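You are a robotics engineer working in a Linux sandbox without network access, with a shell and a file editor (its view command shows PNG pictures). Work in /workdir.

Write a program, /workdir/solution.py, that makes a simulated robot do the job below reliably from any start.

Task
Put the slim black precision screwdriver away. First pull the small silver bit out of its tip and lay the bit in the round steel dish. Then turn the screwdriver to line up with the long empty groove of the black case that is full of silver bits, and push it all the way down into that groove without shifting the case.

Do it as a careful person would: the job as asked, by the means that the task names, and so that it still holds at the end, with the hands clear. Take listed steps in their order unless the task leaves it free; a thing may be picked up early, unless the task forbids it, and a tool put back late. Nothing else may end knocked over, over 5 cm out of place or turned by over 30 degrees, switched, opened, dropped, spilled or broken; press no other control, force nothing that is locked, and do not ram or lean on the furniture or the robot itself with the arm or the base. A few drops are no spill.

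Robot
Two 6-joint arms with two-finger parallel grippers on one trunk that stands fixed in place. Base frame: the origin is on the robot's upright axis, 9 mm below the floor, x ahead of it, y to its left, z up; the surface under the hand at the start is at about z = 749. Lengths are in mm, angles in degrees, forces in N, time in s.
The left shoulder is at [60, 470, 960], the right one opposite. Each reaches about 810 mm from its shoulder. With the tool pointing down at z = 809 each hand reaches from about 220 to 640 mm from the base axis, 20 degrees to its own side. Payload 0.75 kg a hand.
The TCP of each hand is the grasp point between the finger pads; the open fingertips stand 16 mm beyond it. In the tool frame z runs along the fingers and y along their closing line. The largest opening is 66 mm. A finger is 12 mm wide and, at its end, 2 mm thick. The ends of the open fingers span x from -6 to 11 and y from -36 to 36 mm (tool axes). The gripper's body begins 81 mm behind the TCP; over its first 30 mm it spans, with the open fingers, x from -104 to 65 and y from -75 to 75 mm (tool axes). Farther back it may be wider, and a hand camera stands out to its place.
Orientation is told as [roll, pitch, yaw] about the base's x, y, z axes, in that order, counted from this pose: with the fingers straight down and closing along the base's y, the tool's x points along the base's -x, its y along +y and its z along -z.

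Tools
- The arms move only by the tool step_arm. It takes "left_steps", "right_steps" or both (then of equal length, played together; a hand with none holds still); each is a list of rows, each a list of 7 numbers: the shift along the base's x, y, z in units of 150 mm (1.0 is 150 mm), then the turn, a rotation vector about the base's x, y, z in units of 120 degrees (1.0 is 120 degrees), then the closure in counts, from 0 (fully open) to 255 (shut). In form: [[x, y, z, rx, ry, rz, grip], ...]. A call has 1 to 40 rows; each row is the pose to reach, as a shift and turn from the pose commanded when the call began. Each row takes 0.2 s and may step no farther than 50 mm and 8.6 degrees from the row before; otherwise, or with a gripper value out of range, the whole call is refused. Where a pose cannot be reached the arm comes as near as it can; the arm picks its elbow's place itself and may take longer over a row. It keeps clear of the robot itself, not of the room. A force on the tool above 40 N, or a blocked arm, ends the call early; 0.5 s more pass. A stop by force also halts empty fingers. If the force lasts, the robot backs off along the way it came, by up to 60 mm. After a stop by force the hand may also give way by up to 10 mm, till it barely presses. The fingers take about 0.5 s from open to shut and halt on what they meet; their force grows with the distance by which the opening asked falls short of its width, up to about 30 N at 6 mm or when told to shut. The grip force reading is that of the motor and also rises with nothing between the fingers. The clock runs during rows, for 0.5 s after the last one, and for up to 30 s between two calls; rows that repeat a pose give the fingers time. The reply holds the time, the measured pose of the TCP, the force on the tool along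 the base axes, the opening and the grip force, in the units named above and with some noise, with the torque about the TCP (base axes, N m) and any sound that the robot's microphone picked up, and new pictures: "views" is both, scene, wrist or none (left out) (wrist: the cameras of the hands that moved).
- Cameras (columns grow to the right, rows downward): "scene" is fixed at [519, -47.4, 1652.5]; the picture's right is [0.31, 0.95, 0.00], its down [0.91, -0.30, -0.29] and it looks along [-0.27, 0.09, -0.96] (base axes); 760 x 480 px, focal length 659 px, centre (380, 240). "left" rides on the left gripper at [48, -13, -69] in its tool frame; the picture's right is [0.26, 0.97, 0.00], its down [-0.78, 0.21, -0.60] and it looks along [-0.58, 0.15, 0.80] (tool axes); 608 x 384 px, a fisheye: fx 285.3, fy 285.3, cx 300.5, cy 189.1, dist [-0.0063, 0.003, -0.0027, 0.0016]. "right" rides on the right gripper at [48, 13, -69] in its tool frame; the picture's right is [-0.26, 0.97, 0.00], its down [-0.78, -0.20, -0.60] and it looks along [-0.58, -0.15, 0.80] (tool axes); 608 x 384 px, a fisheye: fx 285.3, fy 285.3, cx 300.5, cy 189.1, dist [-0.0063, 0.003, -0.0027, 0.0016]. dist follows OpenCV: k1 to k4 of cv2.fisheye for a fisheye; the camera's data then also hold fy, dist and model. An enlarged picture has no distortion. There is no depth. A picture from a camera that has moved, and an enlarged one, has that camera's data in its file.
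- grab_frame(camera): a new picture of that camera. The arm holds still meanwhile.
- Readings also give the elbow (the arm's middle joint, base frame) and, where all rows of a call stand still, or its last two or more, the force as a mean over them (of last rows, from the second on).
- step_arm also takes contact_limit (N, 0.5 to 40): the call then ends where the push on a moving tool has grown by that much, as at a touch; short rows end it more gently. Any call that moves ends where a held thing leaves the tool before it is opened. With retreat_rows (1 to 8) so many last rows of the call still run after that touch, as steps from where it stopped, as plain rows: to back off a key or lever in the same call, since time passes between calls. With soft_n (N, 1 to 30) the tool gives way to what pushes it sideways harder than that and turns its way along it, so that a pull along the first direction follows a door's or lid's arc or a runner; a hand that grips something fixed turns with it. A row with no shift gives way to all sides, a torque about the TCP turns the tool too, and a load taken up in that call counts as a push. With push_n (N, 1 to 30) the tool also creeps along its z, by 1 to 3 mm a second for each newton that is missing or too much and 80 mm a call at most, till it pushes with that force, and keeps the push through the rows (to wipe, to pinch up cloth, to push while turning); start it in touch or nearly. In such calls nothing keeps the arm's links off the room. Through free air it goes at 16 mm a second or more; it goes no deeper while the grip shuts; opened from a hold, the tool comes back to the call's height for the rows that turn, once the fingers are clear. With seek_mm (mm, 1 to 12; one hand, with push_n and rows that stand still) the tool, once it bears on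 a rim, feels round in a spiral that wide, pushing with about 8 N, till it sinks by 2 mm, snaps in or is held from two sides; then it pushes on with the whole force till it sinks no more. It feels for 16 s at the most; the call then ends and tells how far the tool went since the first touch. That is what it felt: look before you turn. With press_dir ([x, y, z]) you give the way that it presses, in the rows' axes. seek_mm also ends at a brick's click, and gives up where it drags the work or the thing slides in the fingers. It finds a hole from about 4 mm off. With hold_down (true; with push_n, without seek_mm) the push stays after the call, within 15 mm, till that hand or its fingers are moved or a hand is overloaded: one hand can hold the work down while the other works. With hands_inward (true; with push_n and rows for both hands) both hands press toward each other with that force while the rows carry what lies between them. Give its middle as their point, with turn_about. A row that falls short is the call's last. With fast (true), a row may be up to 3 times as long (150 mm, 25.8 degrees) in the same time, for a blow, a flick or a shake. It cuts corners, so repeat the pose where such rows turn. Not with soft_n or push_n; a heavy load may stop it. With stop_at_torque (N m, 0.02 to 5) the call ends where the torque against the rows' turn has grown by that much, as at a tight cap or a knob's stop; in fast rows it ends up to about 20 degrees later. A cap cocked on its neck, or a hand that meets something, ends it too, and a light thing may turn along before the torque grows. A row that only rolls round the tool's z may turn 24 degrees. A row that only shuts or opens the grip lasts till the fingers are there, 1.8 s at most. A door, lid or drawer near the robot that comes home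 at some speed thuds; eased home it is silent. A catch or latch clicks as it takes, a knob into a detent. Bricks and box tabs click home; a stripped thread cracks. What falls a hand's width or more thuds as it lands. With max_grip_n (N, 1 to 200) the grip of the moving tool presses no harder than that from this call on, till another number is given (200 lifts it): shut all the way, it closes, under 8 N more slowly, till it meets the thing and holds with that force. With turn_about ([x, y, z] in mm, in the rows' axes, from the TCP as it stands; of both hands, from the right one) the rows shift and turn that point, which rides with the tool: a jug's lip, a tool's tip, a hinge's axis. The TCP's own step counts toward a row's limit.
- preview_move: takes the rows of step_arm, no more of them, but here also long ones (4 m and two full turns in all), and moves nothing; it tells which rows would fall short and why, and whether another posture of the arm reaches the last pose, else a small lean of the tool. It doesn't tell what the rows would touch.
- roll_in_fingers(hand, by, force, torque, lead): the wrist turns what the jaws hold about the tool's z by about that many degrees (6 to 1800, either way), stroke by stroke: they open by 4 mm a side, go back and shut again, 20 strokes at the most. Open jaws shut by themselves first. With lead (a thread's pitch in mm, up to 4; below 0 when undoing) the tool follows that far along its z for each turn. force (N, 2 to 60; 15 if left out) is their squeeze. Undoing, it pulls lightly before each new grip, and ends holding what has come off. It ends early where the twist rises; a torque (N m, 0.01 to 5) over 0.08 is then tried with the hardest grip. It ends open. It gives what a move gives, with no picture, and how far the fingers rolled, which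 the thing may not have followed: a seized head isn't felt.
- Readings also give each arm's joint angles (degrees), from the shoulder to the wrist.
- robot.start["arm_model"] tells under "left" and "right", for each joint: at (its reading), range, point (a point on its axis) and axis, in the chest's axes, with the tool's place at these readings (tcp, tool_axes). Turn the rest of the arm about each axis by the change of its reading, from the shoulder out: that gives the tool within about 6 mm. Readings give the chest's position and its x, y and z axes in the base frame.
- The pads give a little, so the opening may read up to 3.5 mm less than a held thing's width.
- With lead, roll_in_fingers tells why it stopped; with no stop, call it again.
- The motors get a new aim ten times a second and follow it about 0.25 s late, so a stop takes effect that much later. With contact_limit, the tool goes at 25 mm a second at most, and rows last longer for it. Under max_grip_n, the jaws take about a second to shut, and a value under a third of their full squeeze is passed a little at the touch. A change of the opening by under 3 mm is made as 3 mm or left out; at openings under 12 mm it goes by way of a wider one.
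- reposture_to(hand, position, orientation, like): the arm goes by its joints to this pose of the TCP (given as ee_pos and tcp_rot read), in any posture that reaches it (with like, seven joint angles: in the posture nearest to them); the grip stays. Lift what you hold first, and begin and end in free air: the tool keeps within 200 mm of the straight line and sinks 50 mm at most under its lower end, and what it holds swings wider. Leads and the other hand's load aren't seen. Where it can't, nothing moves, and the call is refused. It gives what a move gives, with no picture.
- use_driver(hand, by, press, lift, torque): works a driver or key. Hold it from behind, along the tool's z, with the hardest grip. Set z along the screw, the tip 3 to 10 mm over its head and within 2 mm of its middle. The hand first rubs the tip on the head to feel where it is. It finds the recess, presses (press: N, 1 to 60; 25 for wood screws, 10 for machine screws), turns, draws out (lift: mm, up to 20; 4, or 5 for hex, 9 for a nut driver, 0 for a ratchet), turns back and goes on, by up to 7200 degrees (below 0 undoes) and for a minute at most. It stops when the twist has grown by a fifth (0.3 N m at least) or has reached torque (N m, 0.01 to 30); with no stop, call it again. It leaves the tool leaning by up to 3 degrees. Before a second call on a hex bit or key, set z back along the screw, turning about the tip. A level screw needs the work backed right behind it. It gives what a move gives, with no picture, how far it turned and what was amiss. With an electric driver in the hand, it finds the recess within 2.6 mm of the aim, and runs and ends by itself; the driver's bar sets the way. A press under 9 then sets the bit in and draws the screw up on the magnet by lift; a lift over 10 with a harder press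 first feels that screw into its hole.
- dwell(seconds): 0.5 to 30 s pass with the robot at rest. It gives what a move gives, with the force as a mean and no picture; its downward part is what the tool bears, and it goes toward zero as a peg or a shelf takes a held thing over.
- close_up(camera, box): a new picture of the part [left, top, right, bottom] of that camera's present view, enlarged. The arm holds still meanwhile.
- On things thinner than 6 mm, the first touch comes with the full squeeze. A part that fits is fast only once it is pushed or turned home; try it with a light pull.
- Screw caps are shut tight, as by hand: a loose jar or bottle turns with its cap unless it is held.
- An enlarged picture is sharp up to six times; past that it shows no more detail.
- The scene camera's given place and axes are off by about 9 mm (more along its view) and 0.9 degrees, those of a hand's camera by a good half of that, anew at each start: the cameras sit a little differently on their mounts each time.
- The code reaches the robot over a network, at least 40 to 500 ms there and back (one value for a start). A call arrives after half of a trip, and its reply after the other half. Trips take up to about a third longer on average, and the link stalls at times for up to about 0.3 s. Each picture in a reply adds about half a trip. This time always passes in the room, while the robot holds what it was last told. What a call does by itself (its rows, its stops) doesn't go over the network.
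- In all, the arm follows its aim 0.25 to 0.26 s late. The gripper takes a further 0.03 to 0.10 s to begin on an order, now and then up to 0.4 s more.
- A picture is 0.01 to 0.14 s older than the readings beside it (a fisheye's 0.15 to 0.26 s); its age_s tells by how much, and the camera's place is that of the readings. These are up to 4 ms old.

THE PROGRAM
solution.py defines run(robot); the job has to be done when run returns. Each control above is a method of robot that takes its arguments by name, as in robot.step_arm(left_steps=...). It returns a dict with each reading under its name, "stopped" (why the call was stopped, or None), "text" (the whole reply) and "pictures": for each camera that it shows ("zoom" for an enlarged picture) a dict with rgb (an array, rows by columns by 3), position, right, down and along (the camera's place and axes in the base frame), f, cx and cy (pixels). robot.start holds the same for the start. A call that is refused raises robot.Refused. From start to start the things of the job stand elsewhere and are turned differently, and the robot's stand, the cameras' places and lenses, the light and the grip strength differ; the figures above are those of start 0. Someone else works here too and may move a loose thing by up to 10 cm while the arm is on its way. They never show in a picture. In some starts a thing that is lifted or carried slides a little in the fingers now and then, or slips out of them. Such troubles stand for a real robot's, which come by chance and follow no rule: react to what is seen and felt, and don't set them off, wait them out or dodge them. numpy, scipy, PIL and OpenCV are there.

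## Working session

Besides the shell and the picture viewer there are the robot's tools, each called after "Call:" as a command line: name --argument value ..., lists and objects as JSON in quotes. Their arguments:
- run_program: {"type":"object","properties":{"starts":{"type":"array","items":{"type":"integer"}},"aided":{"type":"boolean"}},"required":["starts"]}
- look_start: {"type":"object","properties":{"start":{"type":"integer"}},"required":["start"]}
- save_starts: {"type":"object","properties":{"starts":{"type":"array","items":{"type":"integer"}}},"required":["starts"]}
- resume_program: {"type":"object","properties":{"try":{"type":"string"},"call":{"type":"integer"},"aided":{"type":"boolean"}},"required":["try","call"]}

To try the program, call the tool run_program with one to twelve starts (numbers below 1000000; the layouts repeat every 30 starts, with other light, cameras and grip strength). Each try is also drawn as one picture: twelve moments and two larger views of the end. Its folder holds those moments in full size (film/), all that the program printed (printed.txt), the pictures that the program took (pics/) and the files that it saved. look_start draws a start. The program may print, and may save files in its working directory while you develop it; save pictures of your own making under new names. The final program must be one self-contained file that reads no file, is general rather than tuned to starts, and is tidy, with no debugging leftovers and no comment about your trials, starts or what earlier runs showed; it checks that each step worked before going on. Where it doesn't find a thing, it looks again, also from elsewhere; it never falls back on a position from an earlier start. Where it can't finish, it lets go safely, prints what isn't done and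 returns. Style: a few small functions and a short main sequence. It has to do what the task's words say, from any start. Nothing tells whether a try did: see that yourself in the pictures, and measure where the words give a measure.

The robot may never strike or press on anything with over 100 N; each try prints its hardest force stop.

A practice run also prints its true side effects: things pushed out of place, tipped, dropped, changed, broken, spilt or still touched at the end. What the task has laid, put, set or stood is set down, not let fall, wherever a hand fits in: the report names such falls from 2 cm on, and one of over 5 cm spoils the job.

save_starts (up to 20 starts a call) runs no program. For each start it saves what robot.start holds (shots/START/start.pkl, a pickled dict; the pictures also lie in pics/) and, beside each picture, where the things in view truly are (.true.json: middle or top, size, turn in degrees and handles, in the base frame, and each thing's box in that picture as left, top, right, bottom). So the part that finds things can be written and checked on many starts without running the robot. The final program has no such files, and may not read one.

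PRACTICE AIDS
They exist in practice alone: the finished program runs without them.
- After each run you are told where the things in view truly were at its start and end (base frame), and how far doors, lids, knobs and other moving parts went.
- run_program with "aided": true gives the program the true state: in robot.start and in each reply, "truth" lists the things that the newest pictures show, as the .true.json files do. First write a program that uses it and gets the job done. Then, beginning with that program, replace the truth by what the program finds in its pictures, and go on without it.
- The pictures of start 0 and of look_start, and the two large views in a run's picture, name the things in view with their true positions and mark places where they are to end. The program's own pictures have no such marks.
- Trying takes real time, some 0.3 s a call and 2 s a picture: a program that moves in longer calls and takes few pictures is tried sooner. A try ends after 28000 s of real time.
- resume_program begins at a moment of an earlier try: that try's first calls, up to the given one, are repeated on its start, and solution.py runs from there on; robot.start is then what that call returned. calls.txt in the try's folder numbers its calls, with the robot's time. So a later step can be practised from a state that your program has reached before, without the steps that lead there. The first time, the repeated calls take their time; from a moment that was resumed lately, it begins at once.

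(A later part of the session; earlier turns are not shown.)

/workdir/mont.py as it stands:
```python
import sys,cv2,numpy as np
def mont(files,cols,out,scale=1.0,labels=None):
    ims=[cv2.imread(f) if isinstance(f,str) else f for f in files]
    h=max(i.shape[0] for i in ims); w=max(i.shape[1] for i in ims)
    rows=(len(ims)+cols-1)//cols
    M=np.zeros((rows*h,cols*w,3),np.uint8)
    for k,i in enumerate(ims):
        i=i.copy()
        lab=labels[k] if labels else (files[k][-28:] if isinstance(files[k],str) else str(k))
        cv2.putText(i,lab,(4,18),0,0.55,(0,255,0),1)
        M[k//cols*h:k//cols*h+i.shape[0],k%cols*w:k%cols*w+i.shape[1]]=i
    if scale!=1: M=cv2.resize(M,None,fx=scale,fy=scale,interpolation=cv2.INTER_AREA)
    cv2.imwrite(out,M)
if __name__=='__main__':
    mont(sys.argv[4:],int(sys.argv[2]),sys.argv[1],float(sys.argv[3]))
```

View /workdir/v/a.png

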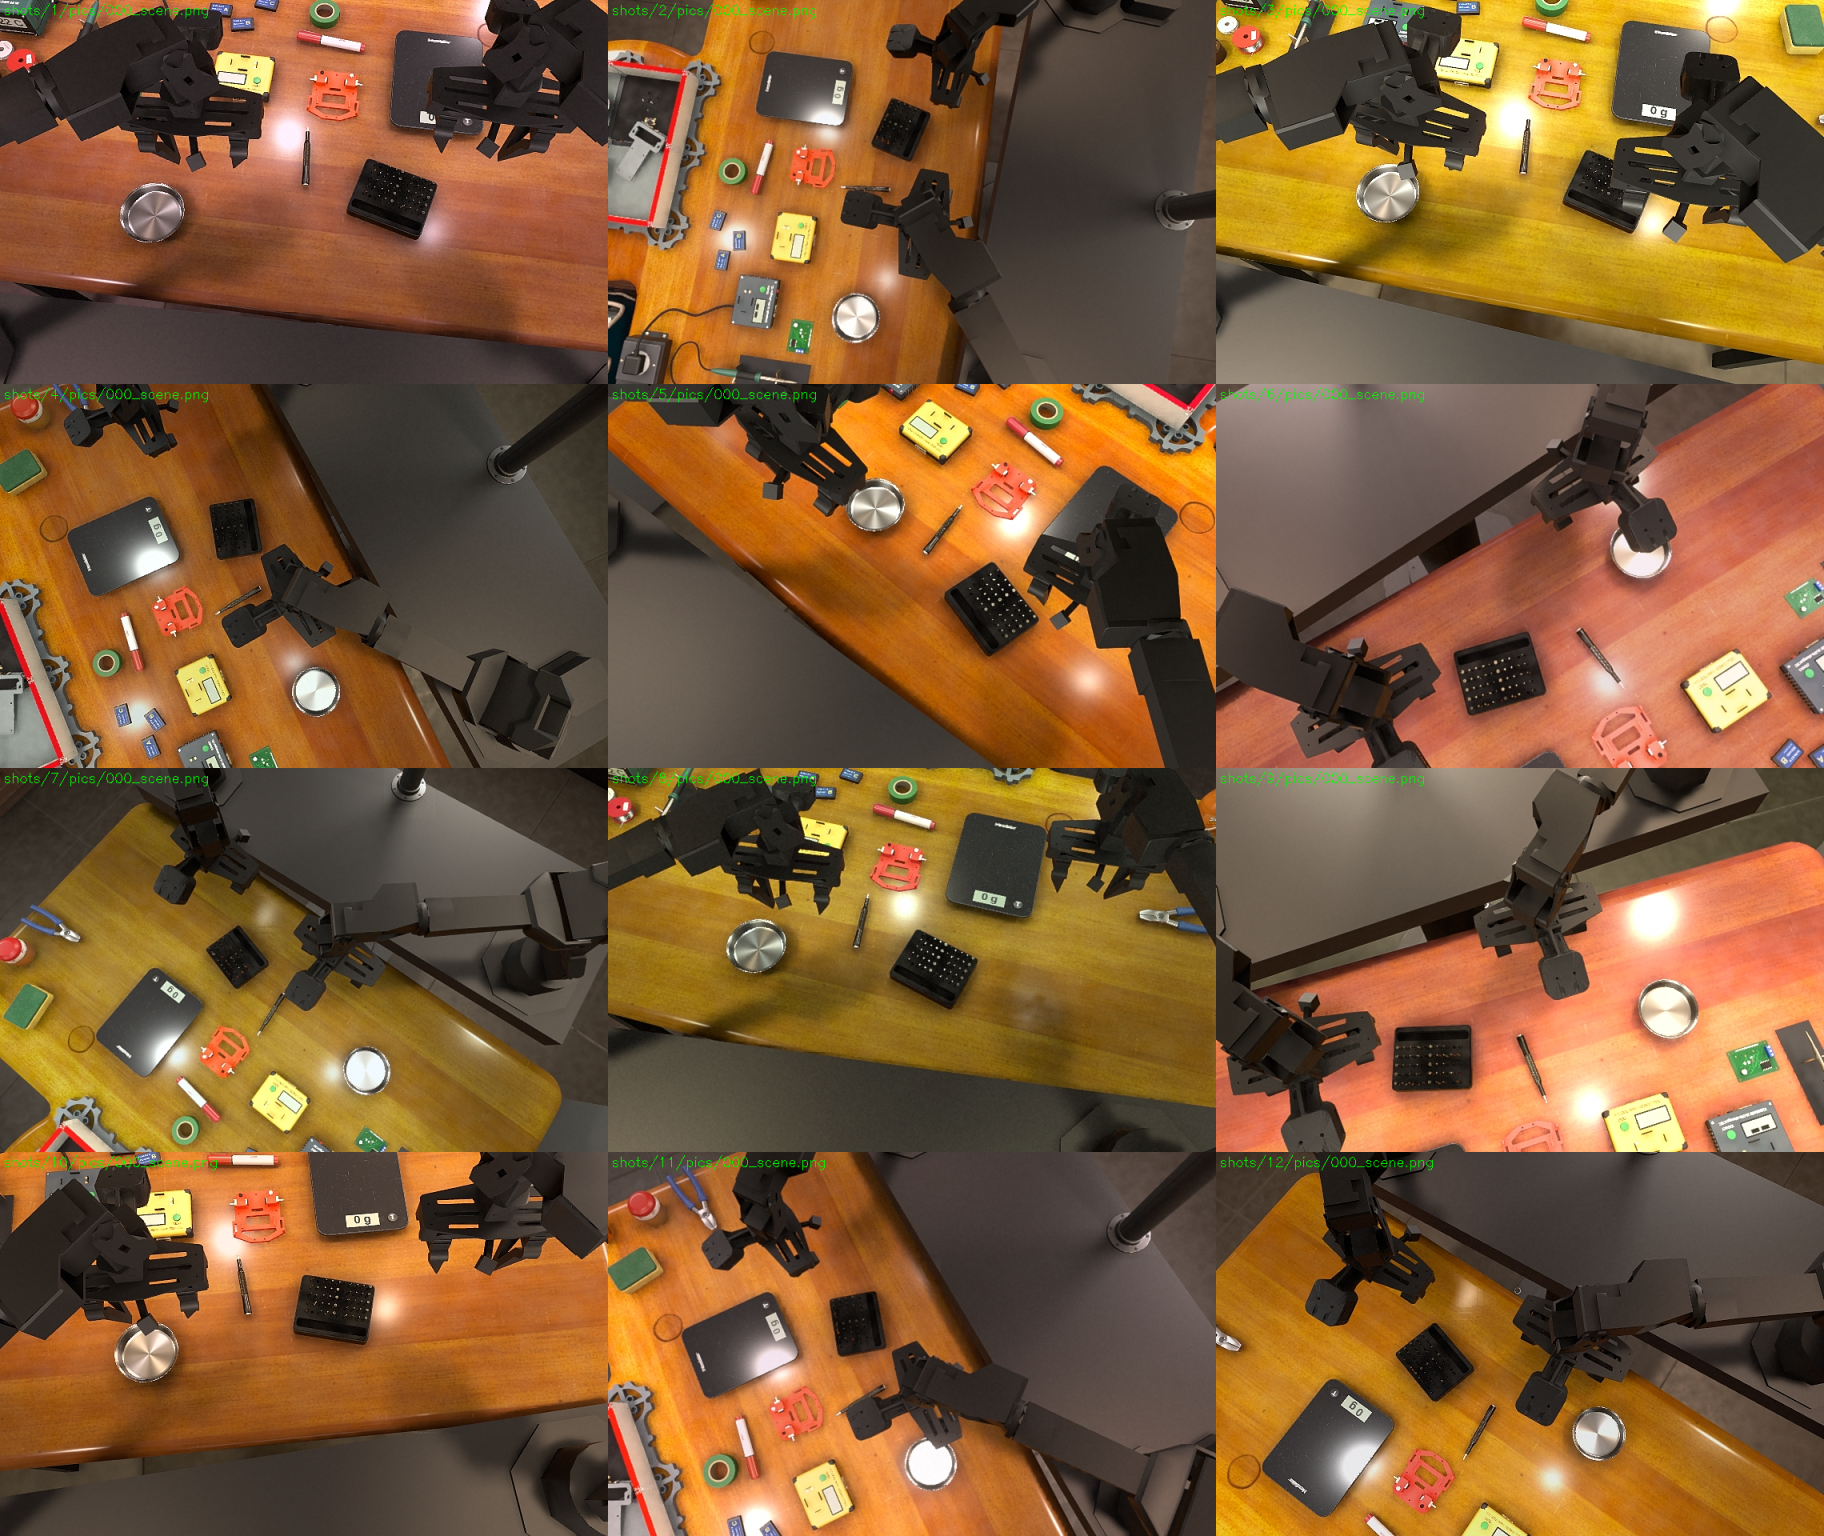

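View /workdir/v/b.png

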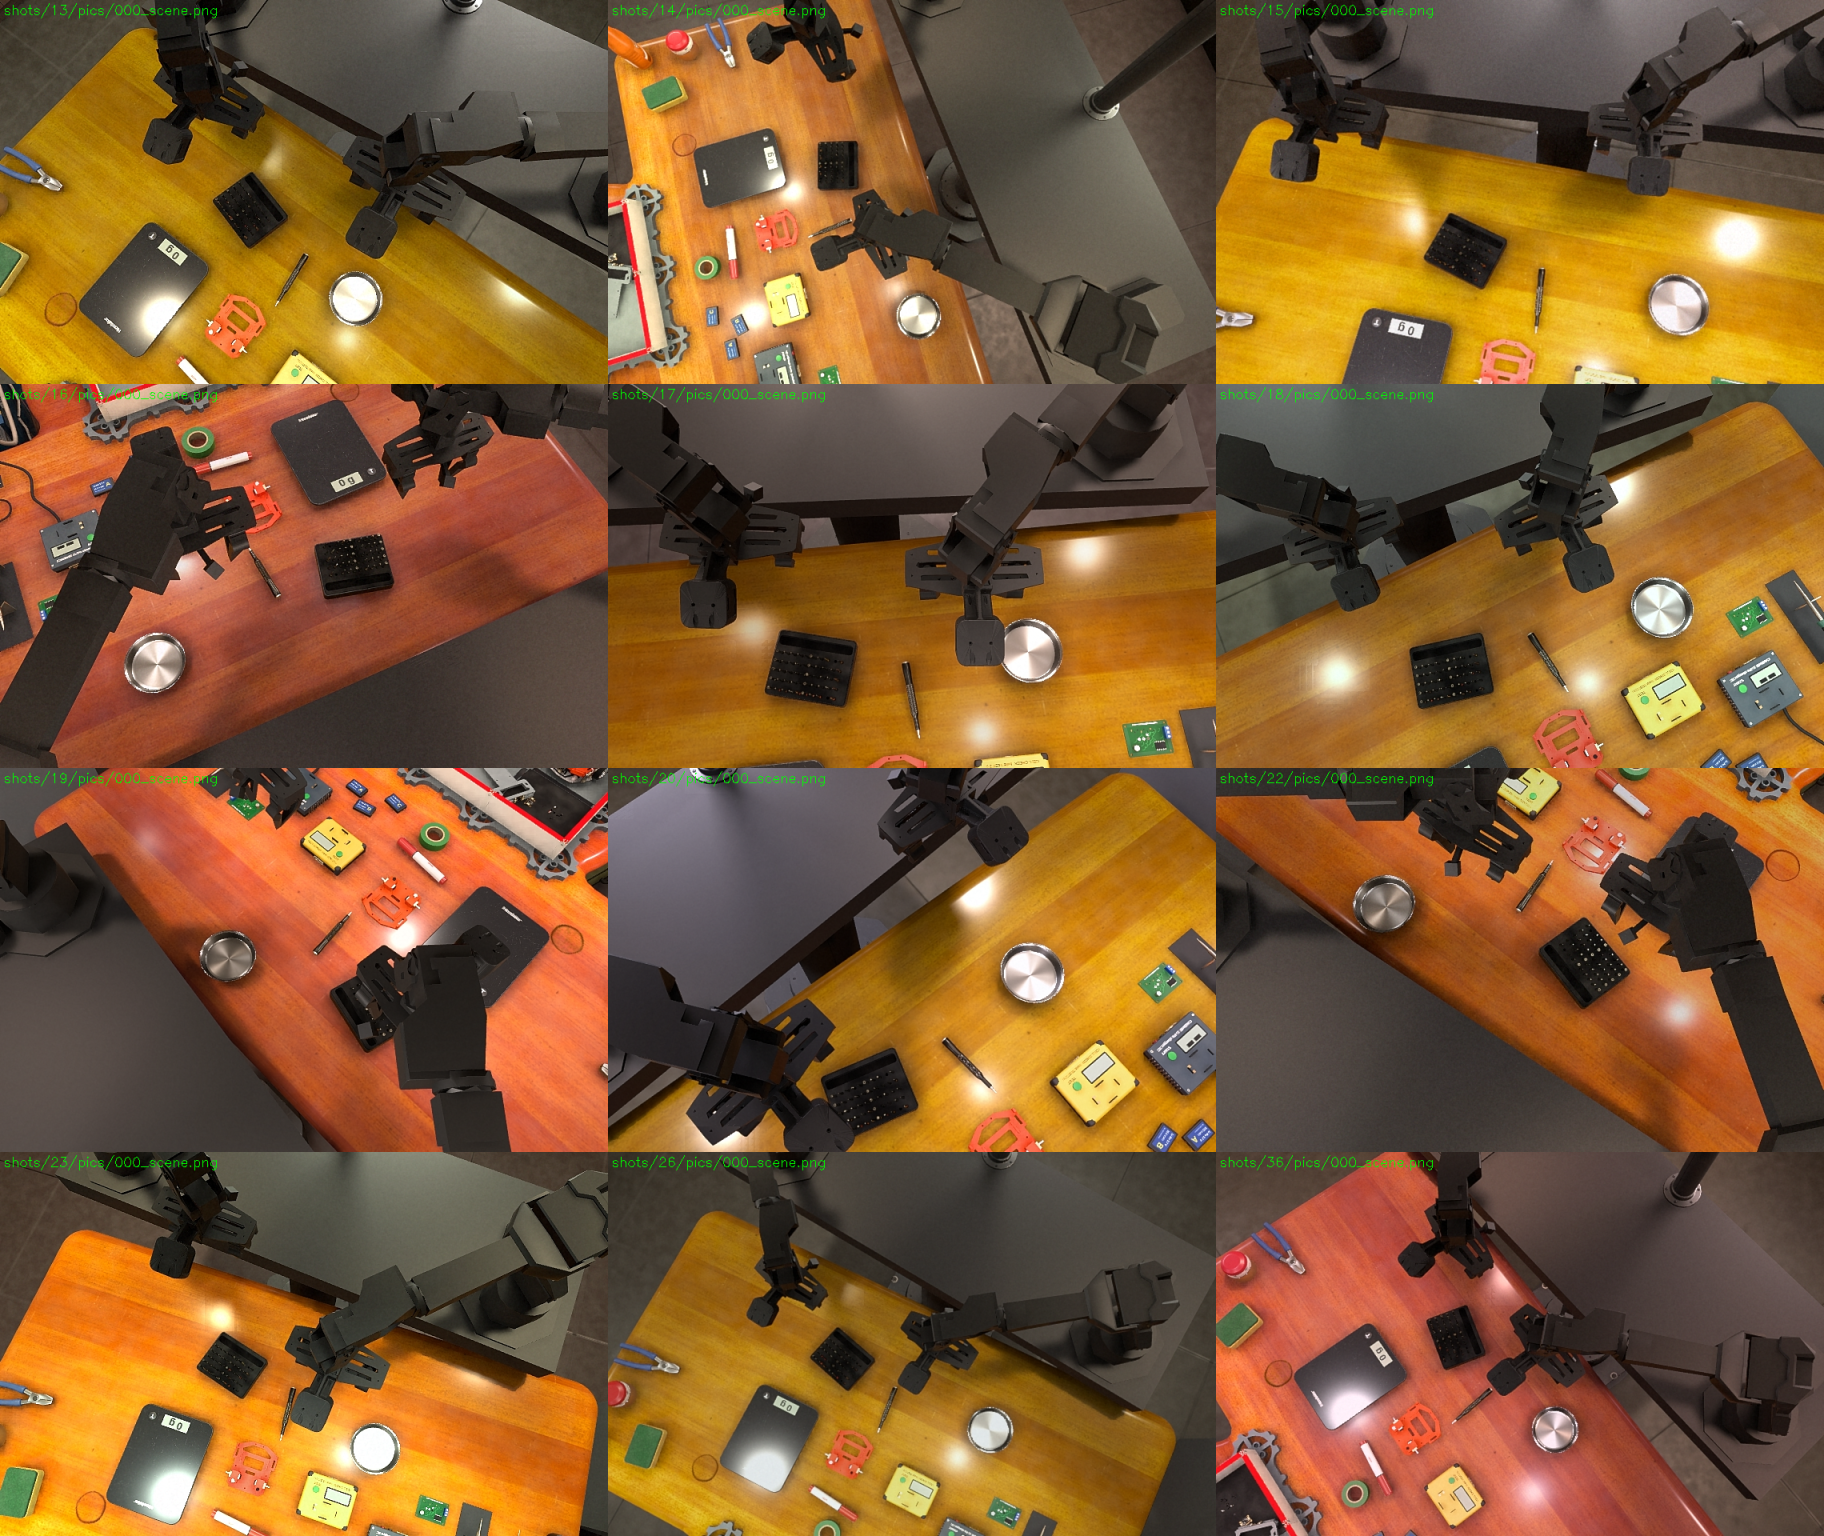

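```bash
cd /workdir; cat > base.py <<'E'
import pickle
import numpy as np, cv2
from scipy.spatial.transform import Rotation as Rot
np.set_printoptions(precision=2, suppress=True, linewidth=160)
R0 = np.diag([-1., 1., -1.])
def rpy(r, p, y): return Rot.from_euler('xyz', [r, p, y], degrees=True).as_matrix() @ R0
def to_rpy(R): return Rot.from_matrix(R @ R0).as_euler('xyz', degrees=True)
LOG = []
class Arm:
    def __init__(s, robot, side):
        s.robot, s.side = robot, side
        s.read(robot.start)
        s.cp, s.cR, s.grip = s.p.copy(), s.R.copy(), 0
    def read(s, r):
        s.last = r
        s.p = np.array(r[s.side + '_ee_pos']); s.R = rpy(*r[s.side + '_tcp_rot'])
        s.f = np.array(r[s.side + '_wrist_force']); s.gap = r[s.side + '_finger_gap']
    def move(s, p=None, R=None, grip=None, step=30., hold=1, tag='', **kw):
        p = s.cp if p is None else np.array(p, float); R = s.cR if R is None else R
        if grip is not None: s.grip = grip
        d = p - s.cp; rv = Rot.from_matrix(R @ s.cR.T).as_rotvec(degrees=True)
        n = max(1, int(np.ceil(max(np.linalg.norm(d) / step, np.linalg.norm(rv) / 7))))
        rows = [list(d * min(k, n) / n / 150) + list(rv * min(k, n) / n / 120) + [s.grip] for k in range(1, n + 1 + hold)]
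        r = s.robot.step_arm(**{s.side + '_steps': rows}, **kw)
        s.cp, s.cR = p, R
        s.read(r)
        print(tag, s.side, 't', r['time_s'], 'cmd', p, to_rpy(R), 'got', s.p, to_rpy(s.R), 'F', s.f, 'gap', s.gap, r[s.side + '_grip_force'], r['stopped'])
        return r
    def shot(s, tag, box=None, cam=None):
        cam = cam or s.side
        r = s.robot.grab_frame(camera=cam) if box is None else s.robot.close_up(camera=cam, box=box)
        LOG.append((tag, cam, box, s.last, r))
        return r
def save(): pickle.dump(LOG, open('log.pkl', 'wb'))
def thing(r, name):
    return next(t for t in r['truth'] if t['name'] == name)
E
cat > e1.py <<'E'
def run(robot):
    print(robot.start['truth'] if not isinstance(robot.start['truth'],list) else robot.start['truth'][:3])
    L, R = Arm(robot, 'left'), Arm(robot, 'right')
    L.move([330, 330, 1000], rpy(0, 0, 0))
    R.move([330, -330, 1000], rpy(0, 0, 0))
    r = R.shot('scene', cam='scene'); print(r['text']); print(r.keys())
    r = R.shot('scenez', cam='scene', box=[230, 290, 560, 430]); print(r['text']); print({k:v for k,v in r['pictures']['zoom'].items() if k!='rgb'}, r['pictures']['zoom']['rgb'].shape)
    R.move([449, 29, 880], rpy(0, 0, 7)); r = R.shot('a'); print(r['text'])
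    R.move([449, 29, 810], rpy(0, 0, 7)); R.shot('b')
    r = R.shot('bz', box=[200, 20, 400, 220]); print({k:v for k,v in r['pictures']['zoom'].items() if k!='rgb'}, r['pictures']['zoom']['rgb'].shape)
    R.move([520, 35, 810], rpy(0, 0, 7)); R.shot('c')
    R.shot('cz', box=[200, 20, 400, 220])
    R.move(grip=255, hold=4); R.shot('d'); R.shot('dz', box=[230, 120, 390, 280])
    R.move([449, 29, 860], rpy(0, 0, 7), grip=0)
    R.move([362, -120, 860], rpy(0, 0, 78)); R.shot('e')
    R.shot('ez', box=[200, 0, 400, 200])
    R.move([362, -120, 820], rpy(0, 0, 78)); R.shot('f')
    r = R.move([400, -120, 860], rpy(0, 0, -12)); R.shot('g'); R.shot('gz', box=[150, 0, 450, 200])
    print(r['text'])
    save()
E
cat base.py e1.py > solution.py
```

```text
(no output)
```

Call:
run_program --starts '[0]' --aided true

```text
start 0: the program ran to its end; ended at 23 s after 24 calls; force stops 0; side effects: none; picture: runs/003_start0/film.png
truly, at the start (base frame, mm): precision screwdriver middle [449.0, 29.0, 755.0], turned 7.0 degrees; steel parts dish middle [447.0, 133.0, 764.0], turned 165.0 degrees; bit case groove top [362.0, -120.0, 756.0], turned 168.0 degrees; nut socket bit middle [371.0, -175.0, 770.0], turned 168.0 degrees; nut socket bit middle [385.0, -178.0, 770.0], turned 168.0 degrees; nut socket bit middle [400.0, -181.0, 770.0], turned 168.0 degrees; nut socket bit middle [414.0, -184.0, 770.0], turned 168.0 degrees; thick hex bit middle [374.0, -164.0, 770.0], turned 168.0 degrees; thick hex bit middle [388.0, -167.0, 770.0], turned 168.0 degrees; thick hex bit middle [402.0, -170.0, 770.0], turned 168.0 degrees; nut socket bit middle [428.0, -187.0, 770.0], turned 168.0 degrees; pointed bit middle [392.0, -79.0, 770.0], turned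 168.0 degrees; thin hex bit middle [376.0, -154.0, 770.0], turned 168.0 degrees; thin hex bit middle [390.0, -157.0, 770.0], turned 168.0 degrees; thick hex bit middle [416.0, -174.0, 770.0], turned 168.0 degrees; thin hex bit middle [404.0, -160.0, 770.0], turned 168.0 degrees
truly, at the end (base frame, mm): precision screwdriver middle [449.0, 29.0, 755.0], turned 7.0 degrees; steel parts dish middle [447.0, 133.0, 764.0], turned 165.0 degrees; bit case groove top [362.0, -120.0, 756.0], turned 168.0 degrees; nut socket bit middle [371.0, -175.0, 770.0], turned 168.0 degrees; thick hex bit middle [374.0, -164.0, 770.0], turned 168.0 degrees; thin hex bit middle [376.0, -154.0, 770.0], turned 168.0 degrees; nut socket bit middle [385.0, -178.0, 770.0], turned 168.0 degrees; flat-tip bit middle [378.0, -143.0, 770.0], turned 168.0 degrees; thick hex bit middle [388.0, -167.0, 770.0], turned 168.0 degrees; thin hex bit middle [390.0, -157.0, 770.0], turned 168.0 degrees; pointed bit middle [381.0, -132.0, 770.0], turned 168.0 degrees; nut socket bit middle [400.0, -181.0, 770.0], turned 168.0 degrees; nut socket bit middle [383.0, -122.0, 770.0], turned 168.0 degrees; flat-tip bit middle [392.0, -146.0, 770.0], turned 168.0 degrees; thick hex bit middle [402.0, -170.0, 770.0], turned 168.0 degrees; pointed bit middle [395.0, -135.0, 770.0], turned 168.0 degrees
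.8] gap 66.1 0.2 None
 right t 4.4 cmd [ 330. -330. 1000.] [0. 0. 0.] got [ 329.9 -328.   998.6] [-0.2  0.7  0.2] F [13.4  9.2  3. ] gap 66.1 0.2 None
taken
dict_keys(['stopped', 'text', 'taken', 'truth', 'pictures'])
2.30 times; it has an f, cx and cy of its own
{'position': array([ 519. ,  -47.4, 1652.5]), 'right': array([0.31, 0.95, 0.  ]), 'down': array([ 0.91, -0.3 , -0.29]), 'along': array([-0.27,  0.09, -0.96]), 'f': 1518.6, 'cx': 345.5, 'cy': -36.4, 'age_s': 0.094} (480, 760, 3)
 right t 7.9 cmd [449.  29. 880.] [0. 0. 7.] got [434.3 -12.5 892.1] [0.  0.  6.1] F [-6.7 -9.3  1.6] gap 66.1 0.1 None
taken
 right t 9.4 cmd [449.  29. 810.] [0. 0. 7.] got [431.8 -16.1 802.2] [-1.3  1.3  6.1] F [21.6 25.5 -2.6] gap 66.1 0.1 None
{'position': array([383.6,  -6.7, 871.8]), 'right': array([ 0.15,  0.99, -0.03]), 'down': array([ 0.81, -0.11,  0.58]), 'along': array([ 0.57, -0.11, -0.81]), 'f': 723.5, 'cx': 305.5, 'cy': 520.0, 'age_s': 0.247} (608, 608, 3)
 right t 10.5 cmd [520.  35. 810.] [0. 0. 7.] got [449.8  -9.9 826.3] [ 0.3 -0.3  6.1] F [ -9.6 -10.8   4.1] gap 66.1 0.1 None
 right t 12.8 cmd [520.  35. 810.] [0. 0. 7.] got [451.4  -8.6 830.9] [ 0.7 -0.7  6.1] F [-12.2 -12.8   4.7] gap 0.0 23.9 None
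 right t 14.4 cmd [449.  29. 860.] [0. 0. 7.] got [380.3 -21.2 851.7] [-1.6  1.2  6.3] F [18.7 25.9 -1.8] gap 65.5 0.1 None
 right t 17.4 cmd [ 362. -120.  860.] [ 0.  0. 78.] got [ 293.1 -166.5  865.8] [ 1.6  1.2 76.9] F [ 9.8 13.2 -3.7] gap 65.5 0.1 None
 right t 18.8 cmd [ 362. -120.  820.] [ 0.  0. 78.] got [ 294.8 -164.   840.1] [ 0.9 -0.7 77.5] F [0.5 2.3 5.8] gap 65.5 0.1 None
 right t 22.4 cmd [ 400. -120.  860.] [  0.   0. -12.] got [ 328.8 -167.8  870.2] [ -0.5  -0.2 -12.4] F [-7.6 -6.4 -4.2] gap 65.5 0.0 None
time_s: 22.4
left_ee_pos: [330.3, 329.2, 1002.2]
left_tcp_rot: [-0.1, 0.9, -0.1]
left_wrist_force: [11.8, -6.8, 2.1]
left_wrist_torque: [0.24, 0.27, 0.03]
left_finger_gap: 66.1
left_grip_force: 0.2
left_joint angles: [27.2, -8.5, 0.0, 110.8, 0.5, 78.5, 26.9]
left_elbow: [72.9, 462.9, 1265.9]
right_ee_pos: [328.8, -167.8, 870.2]
right_tcp_rot: [-0.5, -0.2, -12.4]
right_wrist_force: [-7.6, -6.4, -4.2]
right_wrist_torque: [0.19, -0.28, 0.07]
right_finger_gap: 65.5
right_grip_force: 0.0
right_joint angles: [48.5, 18.1, 0.0, 103.4, -0.4, 58.8, 61.1]
right_elbow: [159.1, -357.9, 1226.9]
right joints allow a turn about the tool's z of: [110.0, -230.0]
chest position: [0.1, -0.2, 960.1]
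chest axes: [[1.0, 0.0, 0.0], [0.0, 1.0, 0.0], [0.0, 0.0, 1.0]]
```

```bash
cd /workdir; ls runs/003_start0 runs/003_start0/pics; cat runs/003_start0/calls.txt | head -8; cd runs/003_start0/pics; python3 ../../../mont.py ../../../v/a.png 3 0.8 $(ls *.png | grep -v '^000')
```

```text
runs/003_start0:
calls.txt
film
film.png
log.pkl
pics
printed.txt
solution.py

runs/003_start0/pics:
000_left.json
000_left.png
000_right.json
000_right.png
000_scene.json
000_scene.png
003_scene.json
003_scene.png
004_zoom.json
004_zoom.png
006_right.json
006_right.png
008_right.json
008_right.png
010_zoom.json
010_zoom.png
012_right.json
012_right.png
013_zoom.json
013_zoom.png
015_right.json
015_right.png
016_zoom.json
016_zoom.png
020_right.json
020_right.png
021_zoom.json
021_zoom.png
023_right.json
023_right.png
025_right.json
025_right.png
026_zoom.json
026_zoom.png
1 2.6 s step_arm
2 4.4 s step_arm
3 4.5 s grab_frame
4 4.6 s close_up
5 7.9 s step_arm
6 8.0 s grab_frame
7 9.4 s step_arm
8 9.5 s grab_frame
```

View /workdir/v/a.png

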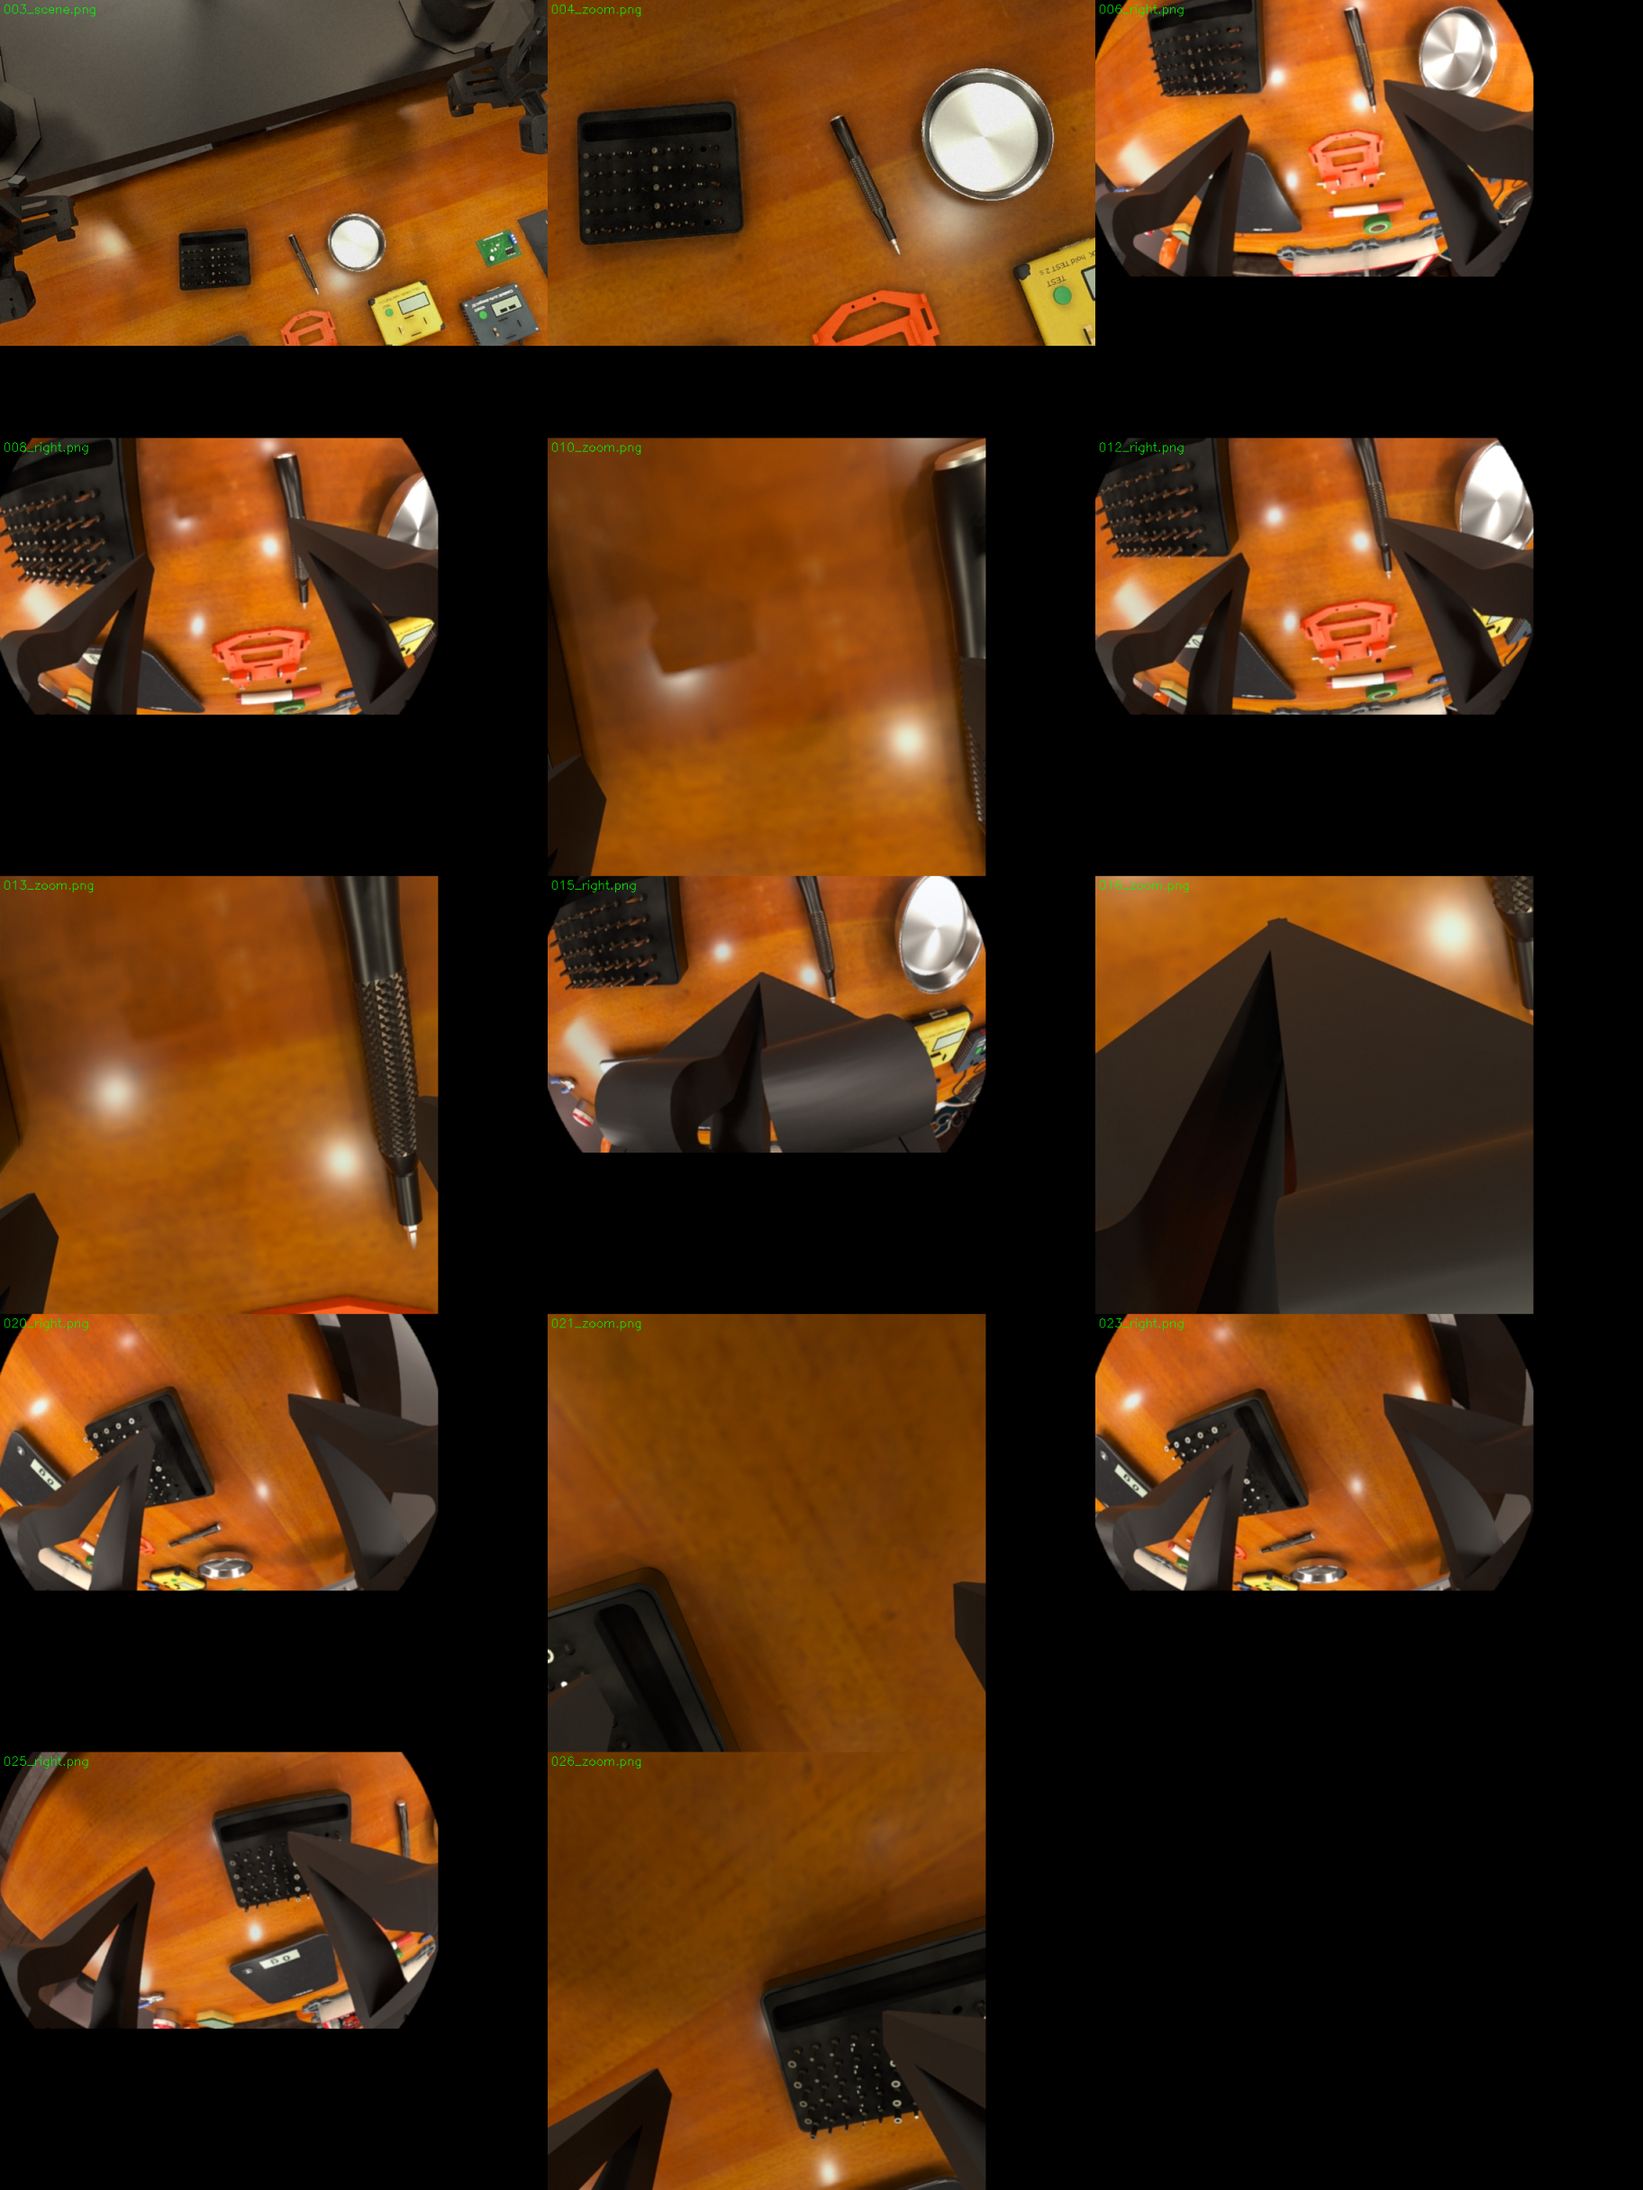

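```bash
cd /workdir; cat > e2.py <<'E'
def run(robot):
    L, R = Arm(robot, 'left'), Arm(robot, 'right')
    rng = np.random.default_rng(1)
    D = [('start', robot.start)]
    def go(P, hold=1):
        rows = {}
        n = 1
        for a, (p, Rm) in zip((L, R), P):
            d = p - a.cp; rv = Rot.from_matrix(Rm @ a.cR.T).as_rotvec(degrees=True)
            n = max(n, int(np.ceil(max(np.linalg.norm(d) / 30, np.linalg.norm(rv) / 7))))
        for a, (p, Rm) in zip((L, R), P):
            d = p - a.cp; rv = Rot.from_matrix(Rm @ a.cR.T).as_rotvec(degrees=True)
            rows[a.side + '_steps'] = [list(d * min(k, n) / n / 150) + list(rv * min(k, n) / n / 120) + [0] for k in range(1, n + 1 + hold)]
            a.cp, a.cR = p, Rm
        r = robot.step_arm(**rows)
        D.append(([(a.cp, a.cR) for a in (L, R)], r))
    for k in range(12):
        c = [(np.array([400, 200, 900.]) + rng.uniform(-50, 50, 3), rpy(*(rng.uniform(-20, 20, 3) + [-10, -10, -30]))),
             (np.array([400, -200, 900.]) + rng.uniform(-50, 50, 3), rpy(*(rng.uniform(-20, 20, 3) + [10, -10, 30])))]
        go(c)
        if k % 3 == 0: go(c, 6)
        if k < 6:
            d = np.eye(3)[k % 3] * (1 if k < 3 else -1)
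            for i in list(range(1, 8)) + list(range(6, -8, -1)):
                go([(p + d * 2.5 * i, Rm) for p, Rm in c])
    print(robot.preview_move(left_steps=[[0.1, 0, 0, 0, 0, 0, 0], [3, 0, 0, 0, 0, 0, 0]]))
    for _, r in D: r.pop('pictures', None)
    pickle.dump(D, open('log.pkl', 'wb'))
E
cat base.py e2.py > solution.py
```

```text
(no output)
```

Call:
run_program --starts '[0,1]'

```text
start 0: the program ran to its end; ended at 154 s after 143 calls; force stops 0; side effects: none; picture: runs/004_start0/film.png
truly, at the start (base frame, mm): precision screwdriver middle [449.0, 29.0, 755.0], turned 7.0 degrees; steel parts dish middle [447.0, 133.0, 764.0], turned 165.0 degrees; bit case groove top [362.0, -120.0, 756.0], turned 168.0 degrees; nut socket bit middle [371.0, -175.0, 770.0], turned 168.0 degrees; nut socket bit middle [385.0, -178.0, 770.0], turned 168.0 degrees; nut socket bit middle [400.0, -181.0, 770.0], turned 168.0 degrees; nut socket bit middle [414.0, -184.0, 770.0], turned 168.0 degrees; thick hex bit middle [374.0, -164.0, 770.0], turned 168.0 degrees; thick hex bit middle [388.0, -167.0, 770.0], turned 168.0 degrees; thick hex bit middle [402.0, -170.0, 770.0], turned 168.0 degrees; nut socket bit middle [428.0, -187.0, 770.0], turned 168.0 degrees; pointed bit middle [392.0, -79.0, 770.0], turned 168.0 degrees; thin hex bit middle [376.0, -154.0, 770.0], turned 168.0 degrees; thin hex bit middle [390.0, -157.0, 770.0], turned 168.0 degrees; thick hex bit middle [416.0, -174.0, 770.0], turned 168.0 degrees; thin hex bit middle [404.0, -160.0, 770.0], turned 168.0 degrees
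truly, at the end (base frame, mm): precision screwdriver middle [449.0, 29.0, 755.0], turned 7.0 degrees; steel parts dish middle [447.0, 133.0, 764.0], turned 165.0 degrees; bit case groove top [362.0, -120.0, 756.0], turned 168.0 degrees; nut socket bit middle [414.0, -184.0, 770.0], turned 168.0 degrees; nut socket bit middle [428.0, -187.0, 770.0], turned 168.0 degrees; nut socket bit middle [400.0, -181.0, 770.0], turned 168.0 degrees; nut socket bit middle [385.0, -178.0, 770.0], turned 168.0 degrees; thick hex bit middle [416.0, -174.0, 770.0], turned 168.0 degrees; thick hex bit middle [430.0, -177.0, 770.0], turned 168.0 degrees; thick hex bit middle [402.0, -170.0, 770.0], turned 168.0 degrees; thin hex bit middle [418.0, -163.0, 770.0], turned 168.0 degrees; thin hex bit middle [433.0, -166.0, 770.0], turned 168.0 degrees; thick hex bit middle [388.0, -167.0, 770.0], turned 168.0 degrees; thin hex bit middle [404.0, -160.0, 770.0], turned 168.0 degrees; nut socket bit middle [371.0, -175.0, 770.0], turned 168.0 degrees; thin hex bit middle [390.0, -157.0, 770.0], turned 168.0 degrees
{'stopped': None, 'text': 'left hand would fall short: row 2 (row 2: the arm is stretched; short by 284.0 mm and 0.0 degrees; no clear posture reaches the last pose from here)', 'left hand would fall short': 'row 2 (row 2: the arm is stretched; short by 284.0 mm and 0.0 degrees; no clear posture reaches the last pose from here)', 'pictures': {}}

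start 1: the program ran to its end; ended at 160 s after 143 calls; force stops 0; side effects: none; picture: runs/004_start1/film.png
truly, at the start (base frame, mm): precision screwdriver middle [478.0, 7.0, 744.0], turned 3.0 degrees; steel parts dish middle [342.0, 250.0, 752.0], turned 93.0 degrees; bit case groove top [380.0, -135.0, 744.0], turned 163.0 degrees; nut socket bit middle [385.0, -191.0, 758.0], turned 163.0 degrees; nut socket bit middle [399.0, -195.0, 758.0], turned 163.0 degrees; thick hex bit middle [388.0, -181.0, 758.0], turned 163.0 degrees; nut socket bit middle [413.0, -199.0, 758.0], turned 163.0 degrees; thick hex bit middle [402.0, -185.0, 758.0], turned 163.0 degrees; thin hex bit middle [391.0, -170.0, 758.0], turned 163.0 degrees; thin hex bit middle [405.0, -174.0, 758.0], turned 163.0 degrees; nut socket bit middle [427.0, -204.0, 758.0], turned 163.0 degrees; flat-tip bit middle [394.0, -160.0, 758.0], turned 163.0 degrees; thick hex bit middle [416.0, -189.0, 758.0], turned 163.0 degrees; nut socket bit middle [401.0, -139.0, 758.0], turned 163.0 degrees; pointed bit middle [398.0, -149.0, 758.0], turned 163.0 degrees; nut socket bit middle [415.0, -143.0, 758.0], turned 163.0 degrees
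truly, at the end (base frame, mm): precision screwdriver middle [478.0, 7.0, 744.0], turned 3.0 degrees; steel parts dish middle [342.0, 250.0, 752.0], turned 93.0 degrees; bit case groove top [380.0, -135.0, 744.0], turned 163.0 degrees; nut socket bit middle [413.0, -199.0, 758.0], turned 163.0 degrees; nut socket bit middle [427.0, -204.0, 758.0], turned 163.0 degrees; nut socket bit middle [399.0, -195.0, 758.0], turned 163.0 degrees; nut socket bit middle [440.0, -208.0, 758.0], turned 163.0 degrees; thick hex bit middle [416.0, -189.0, 758.0], turned 163.0 degrees; thick hex bit middle [430.0, -193.0, 758.0], turned 163.0 degrees; nut socket bit middle [385.0, -191.0, 758.0], turned 163.0 degrees; thick hex bit middle [402.0, -185.0, 758.0], turned 163.0 degrees; thin hex bit middle [419.0, -179.0, 758.0], turned 163.0 degrees; thin hex bit middle [433.0, -183.0, 758.0], turned 163.0 degrees; thick hex bit middle [444.0, -197.0, 758.0], turned 163.0 degrees; thin hex bit middle [405.0, -174.0, 758.0], turned 163.0 degrees; thick hex bit middle [388.0, -181.0, 758.0], turned 163.0 degrees
{'stopped': None, 'text': 'left hand would fall short: row 2 (row 2: the arm is stretched; short by 283.0 mm and 0.0 degrees; no clear posture reaches the last pose from here)', 'left hand would fall short': 'row 2 (row 2: the arm is stretched; short by 283.0 mm and 0.0 degrees; no clear posture reaches the last pose from here)', 'pictures': {}}
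```

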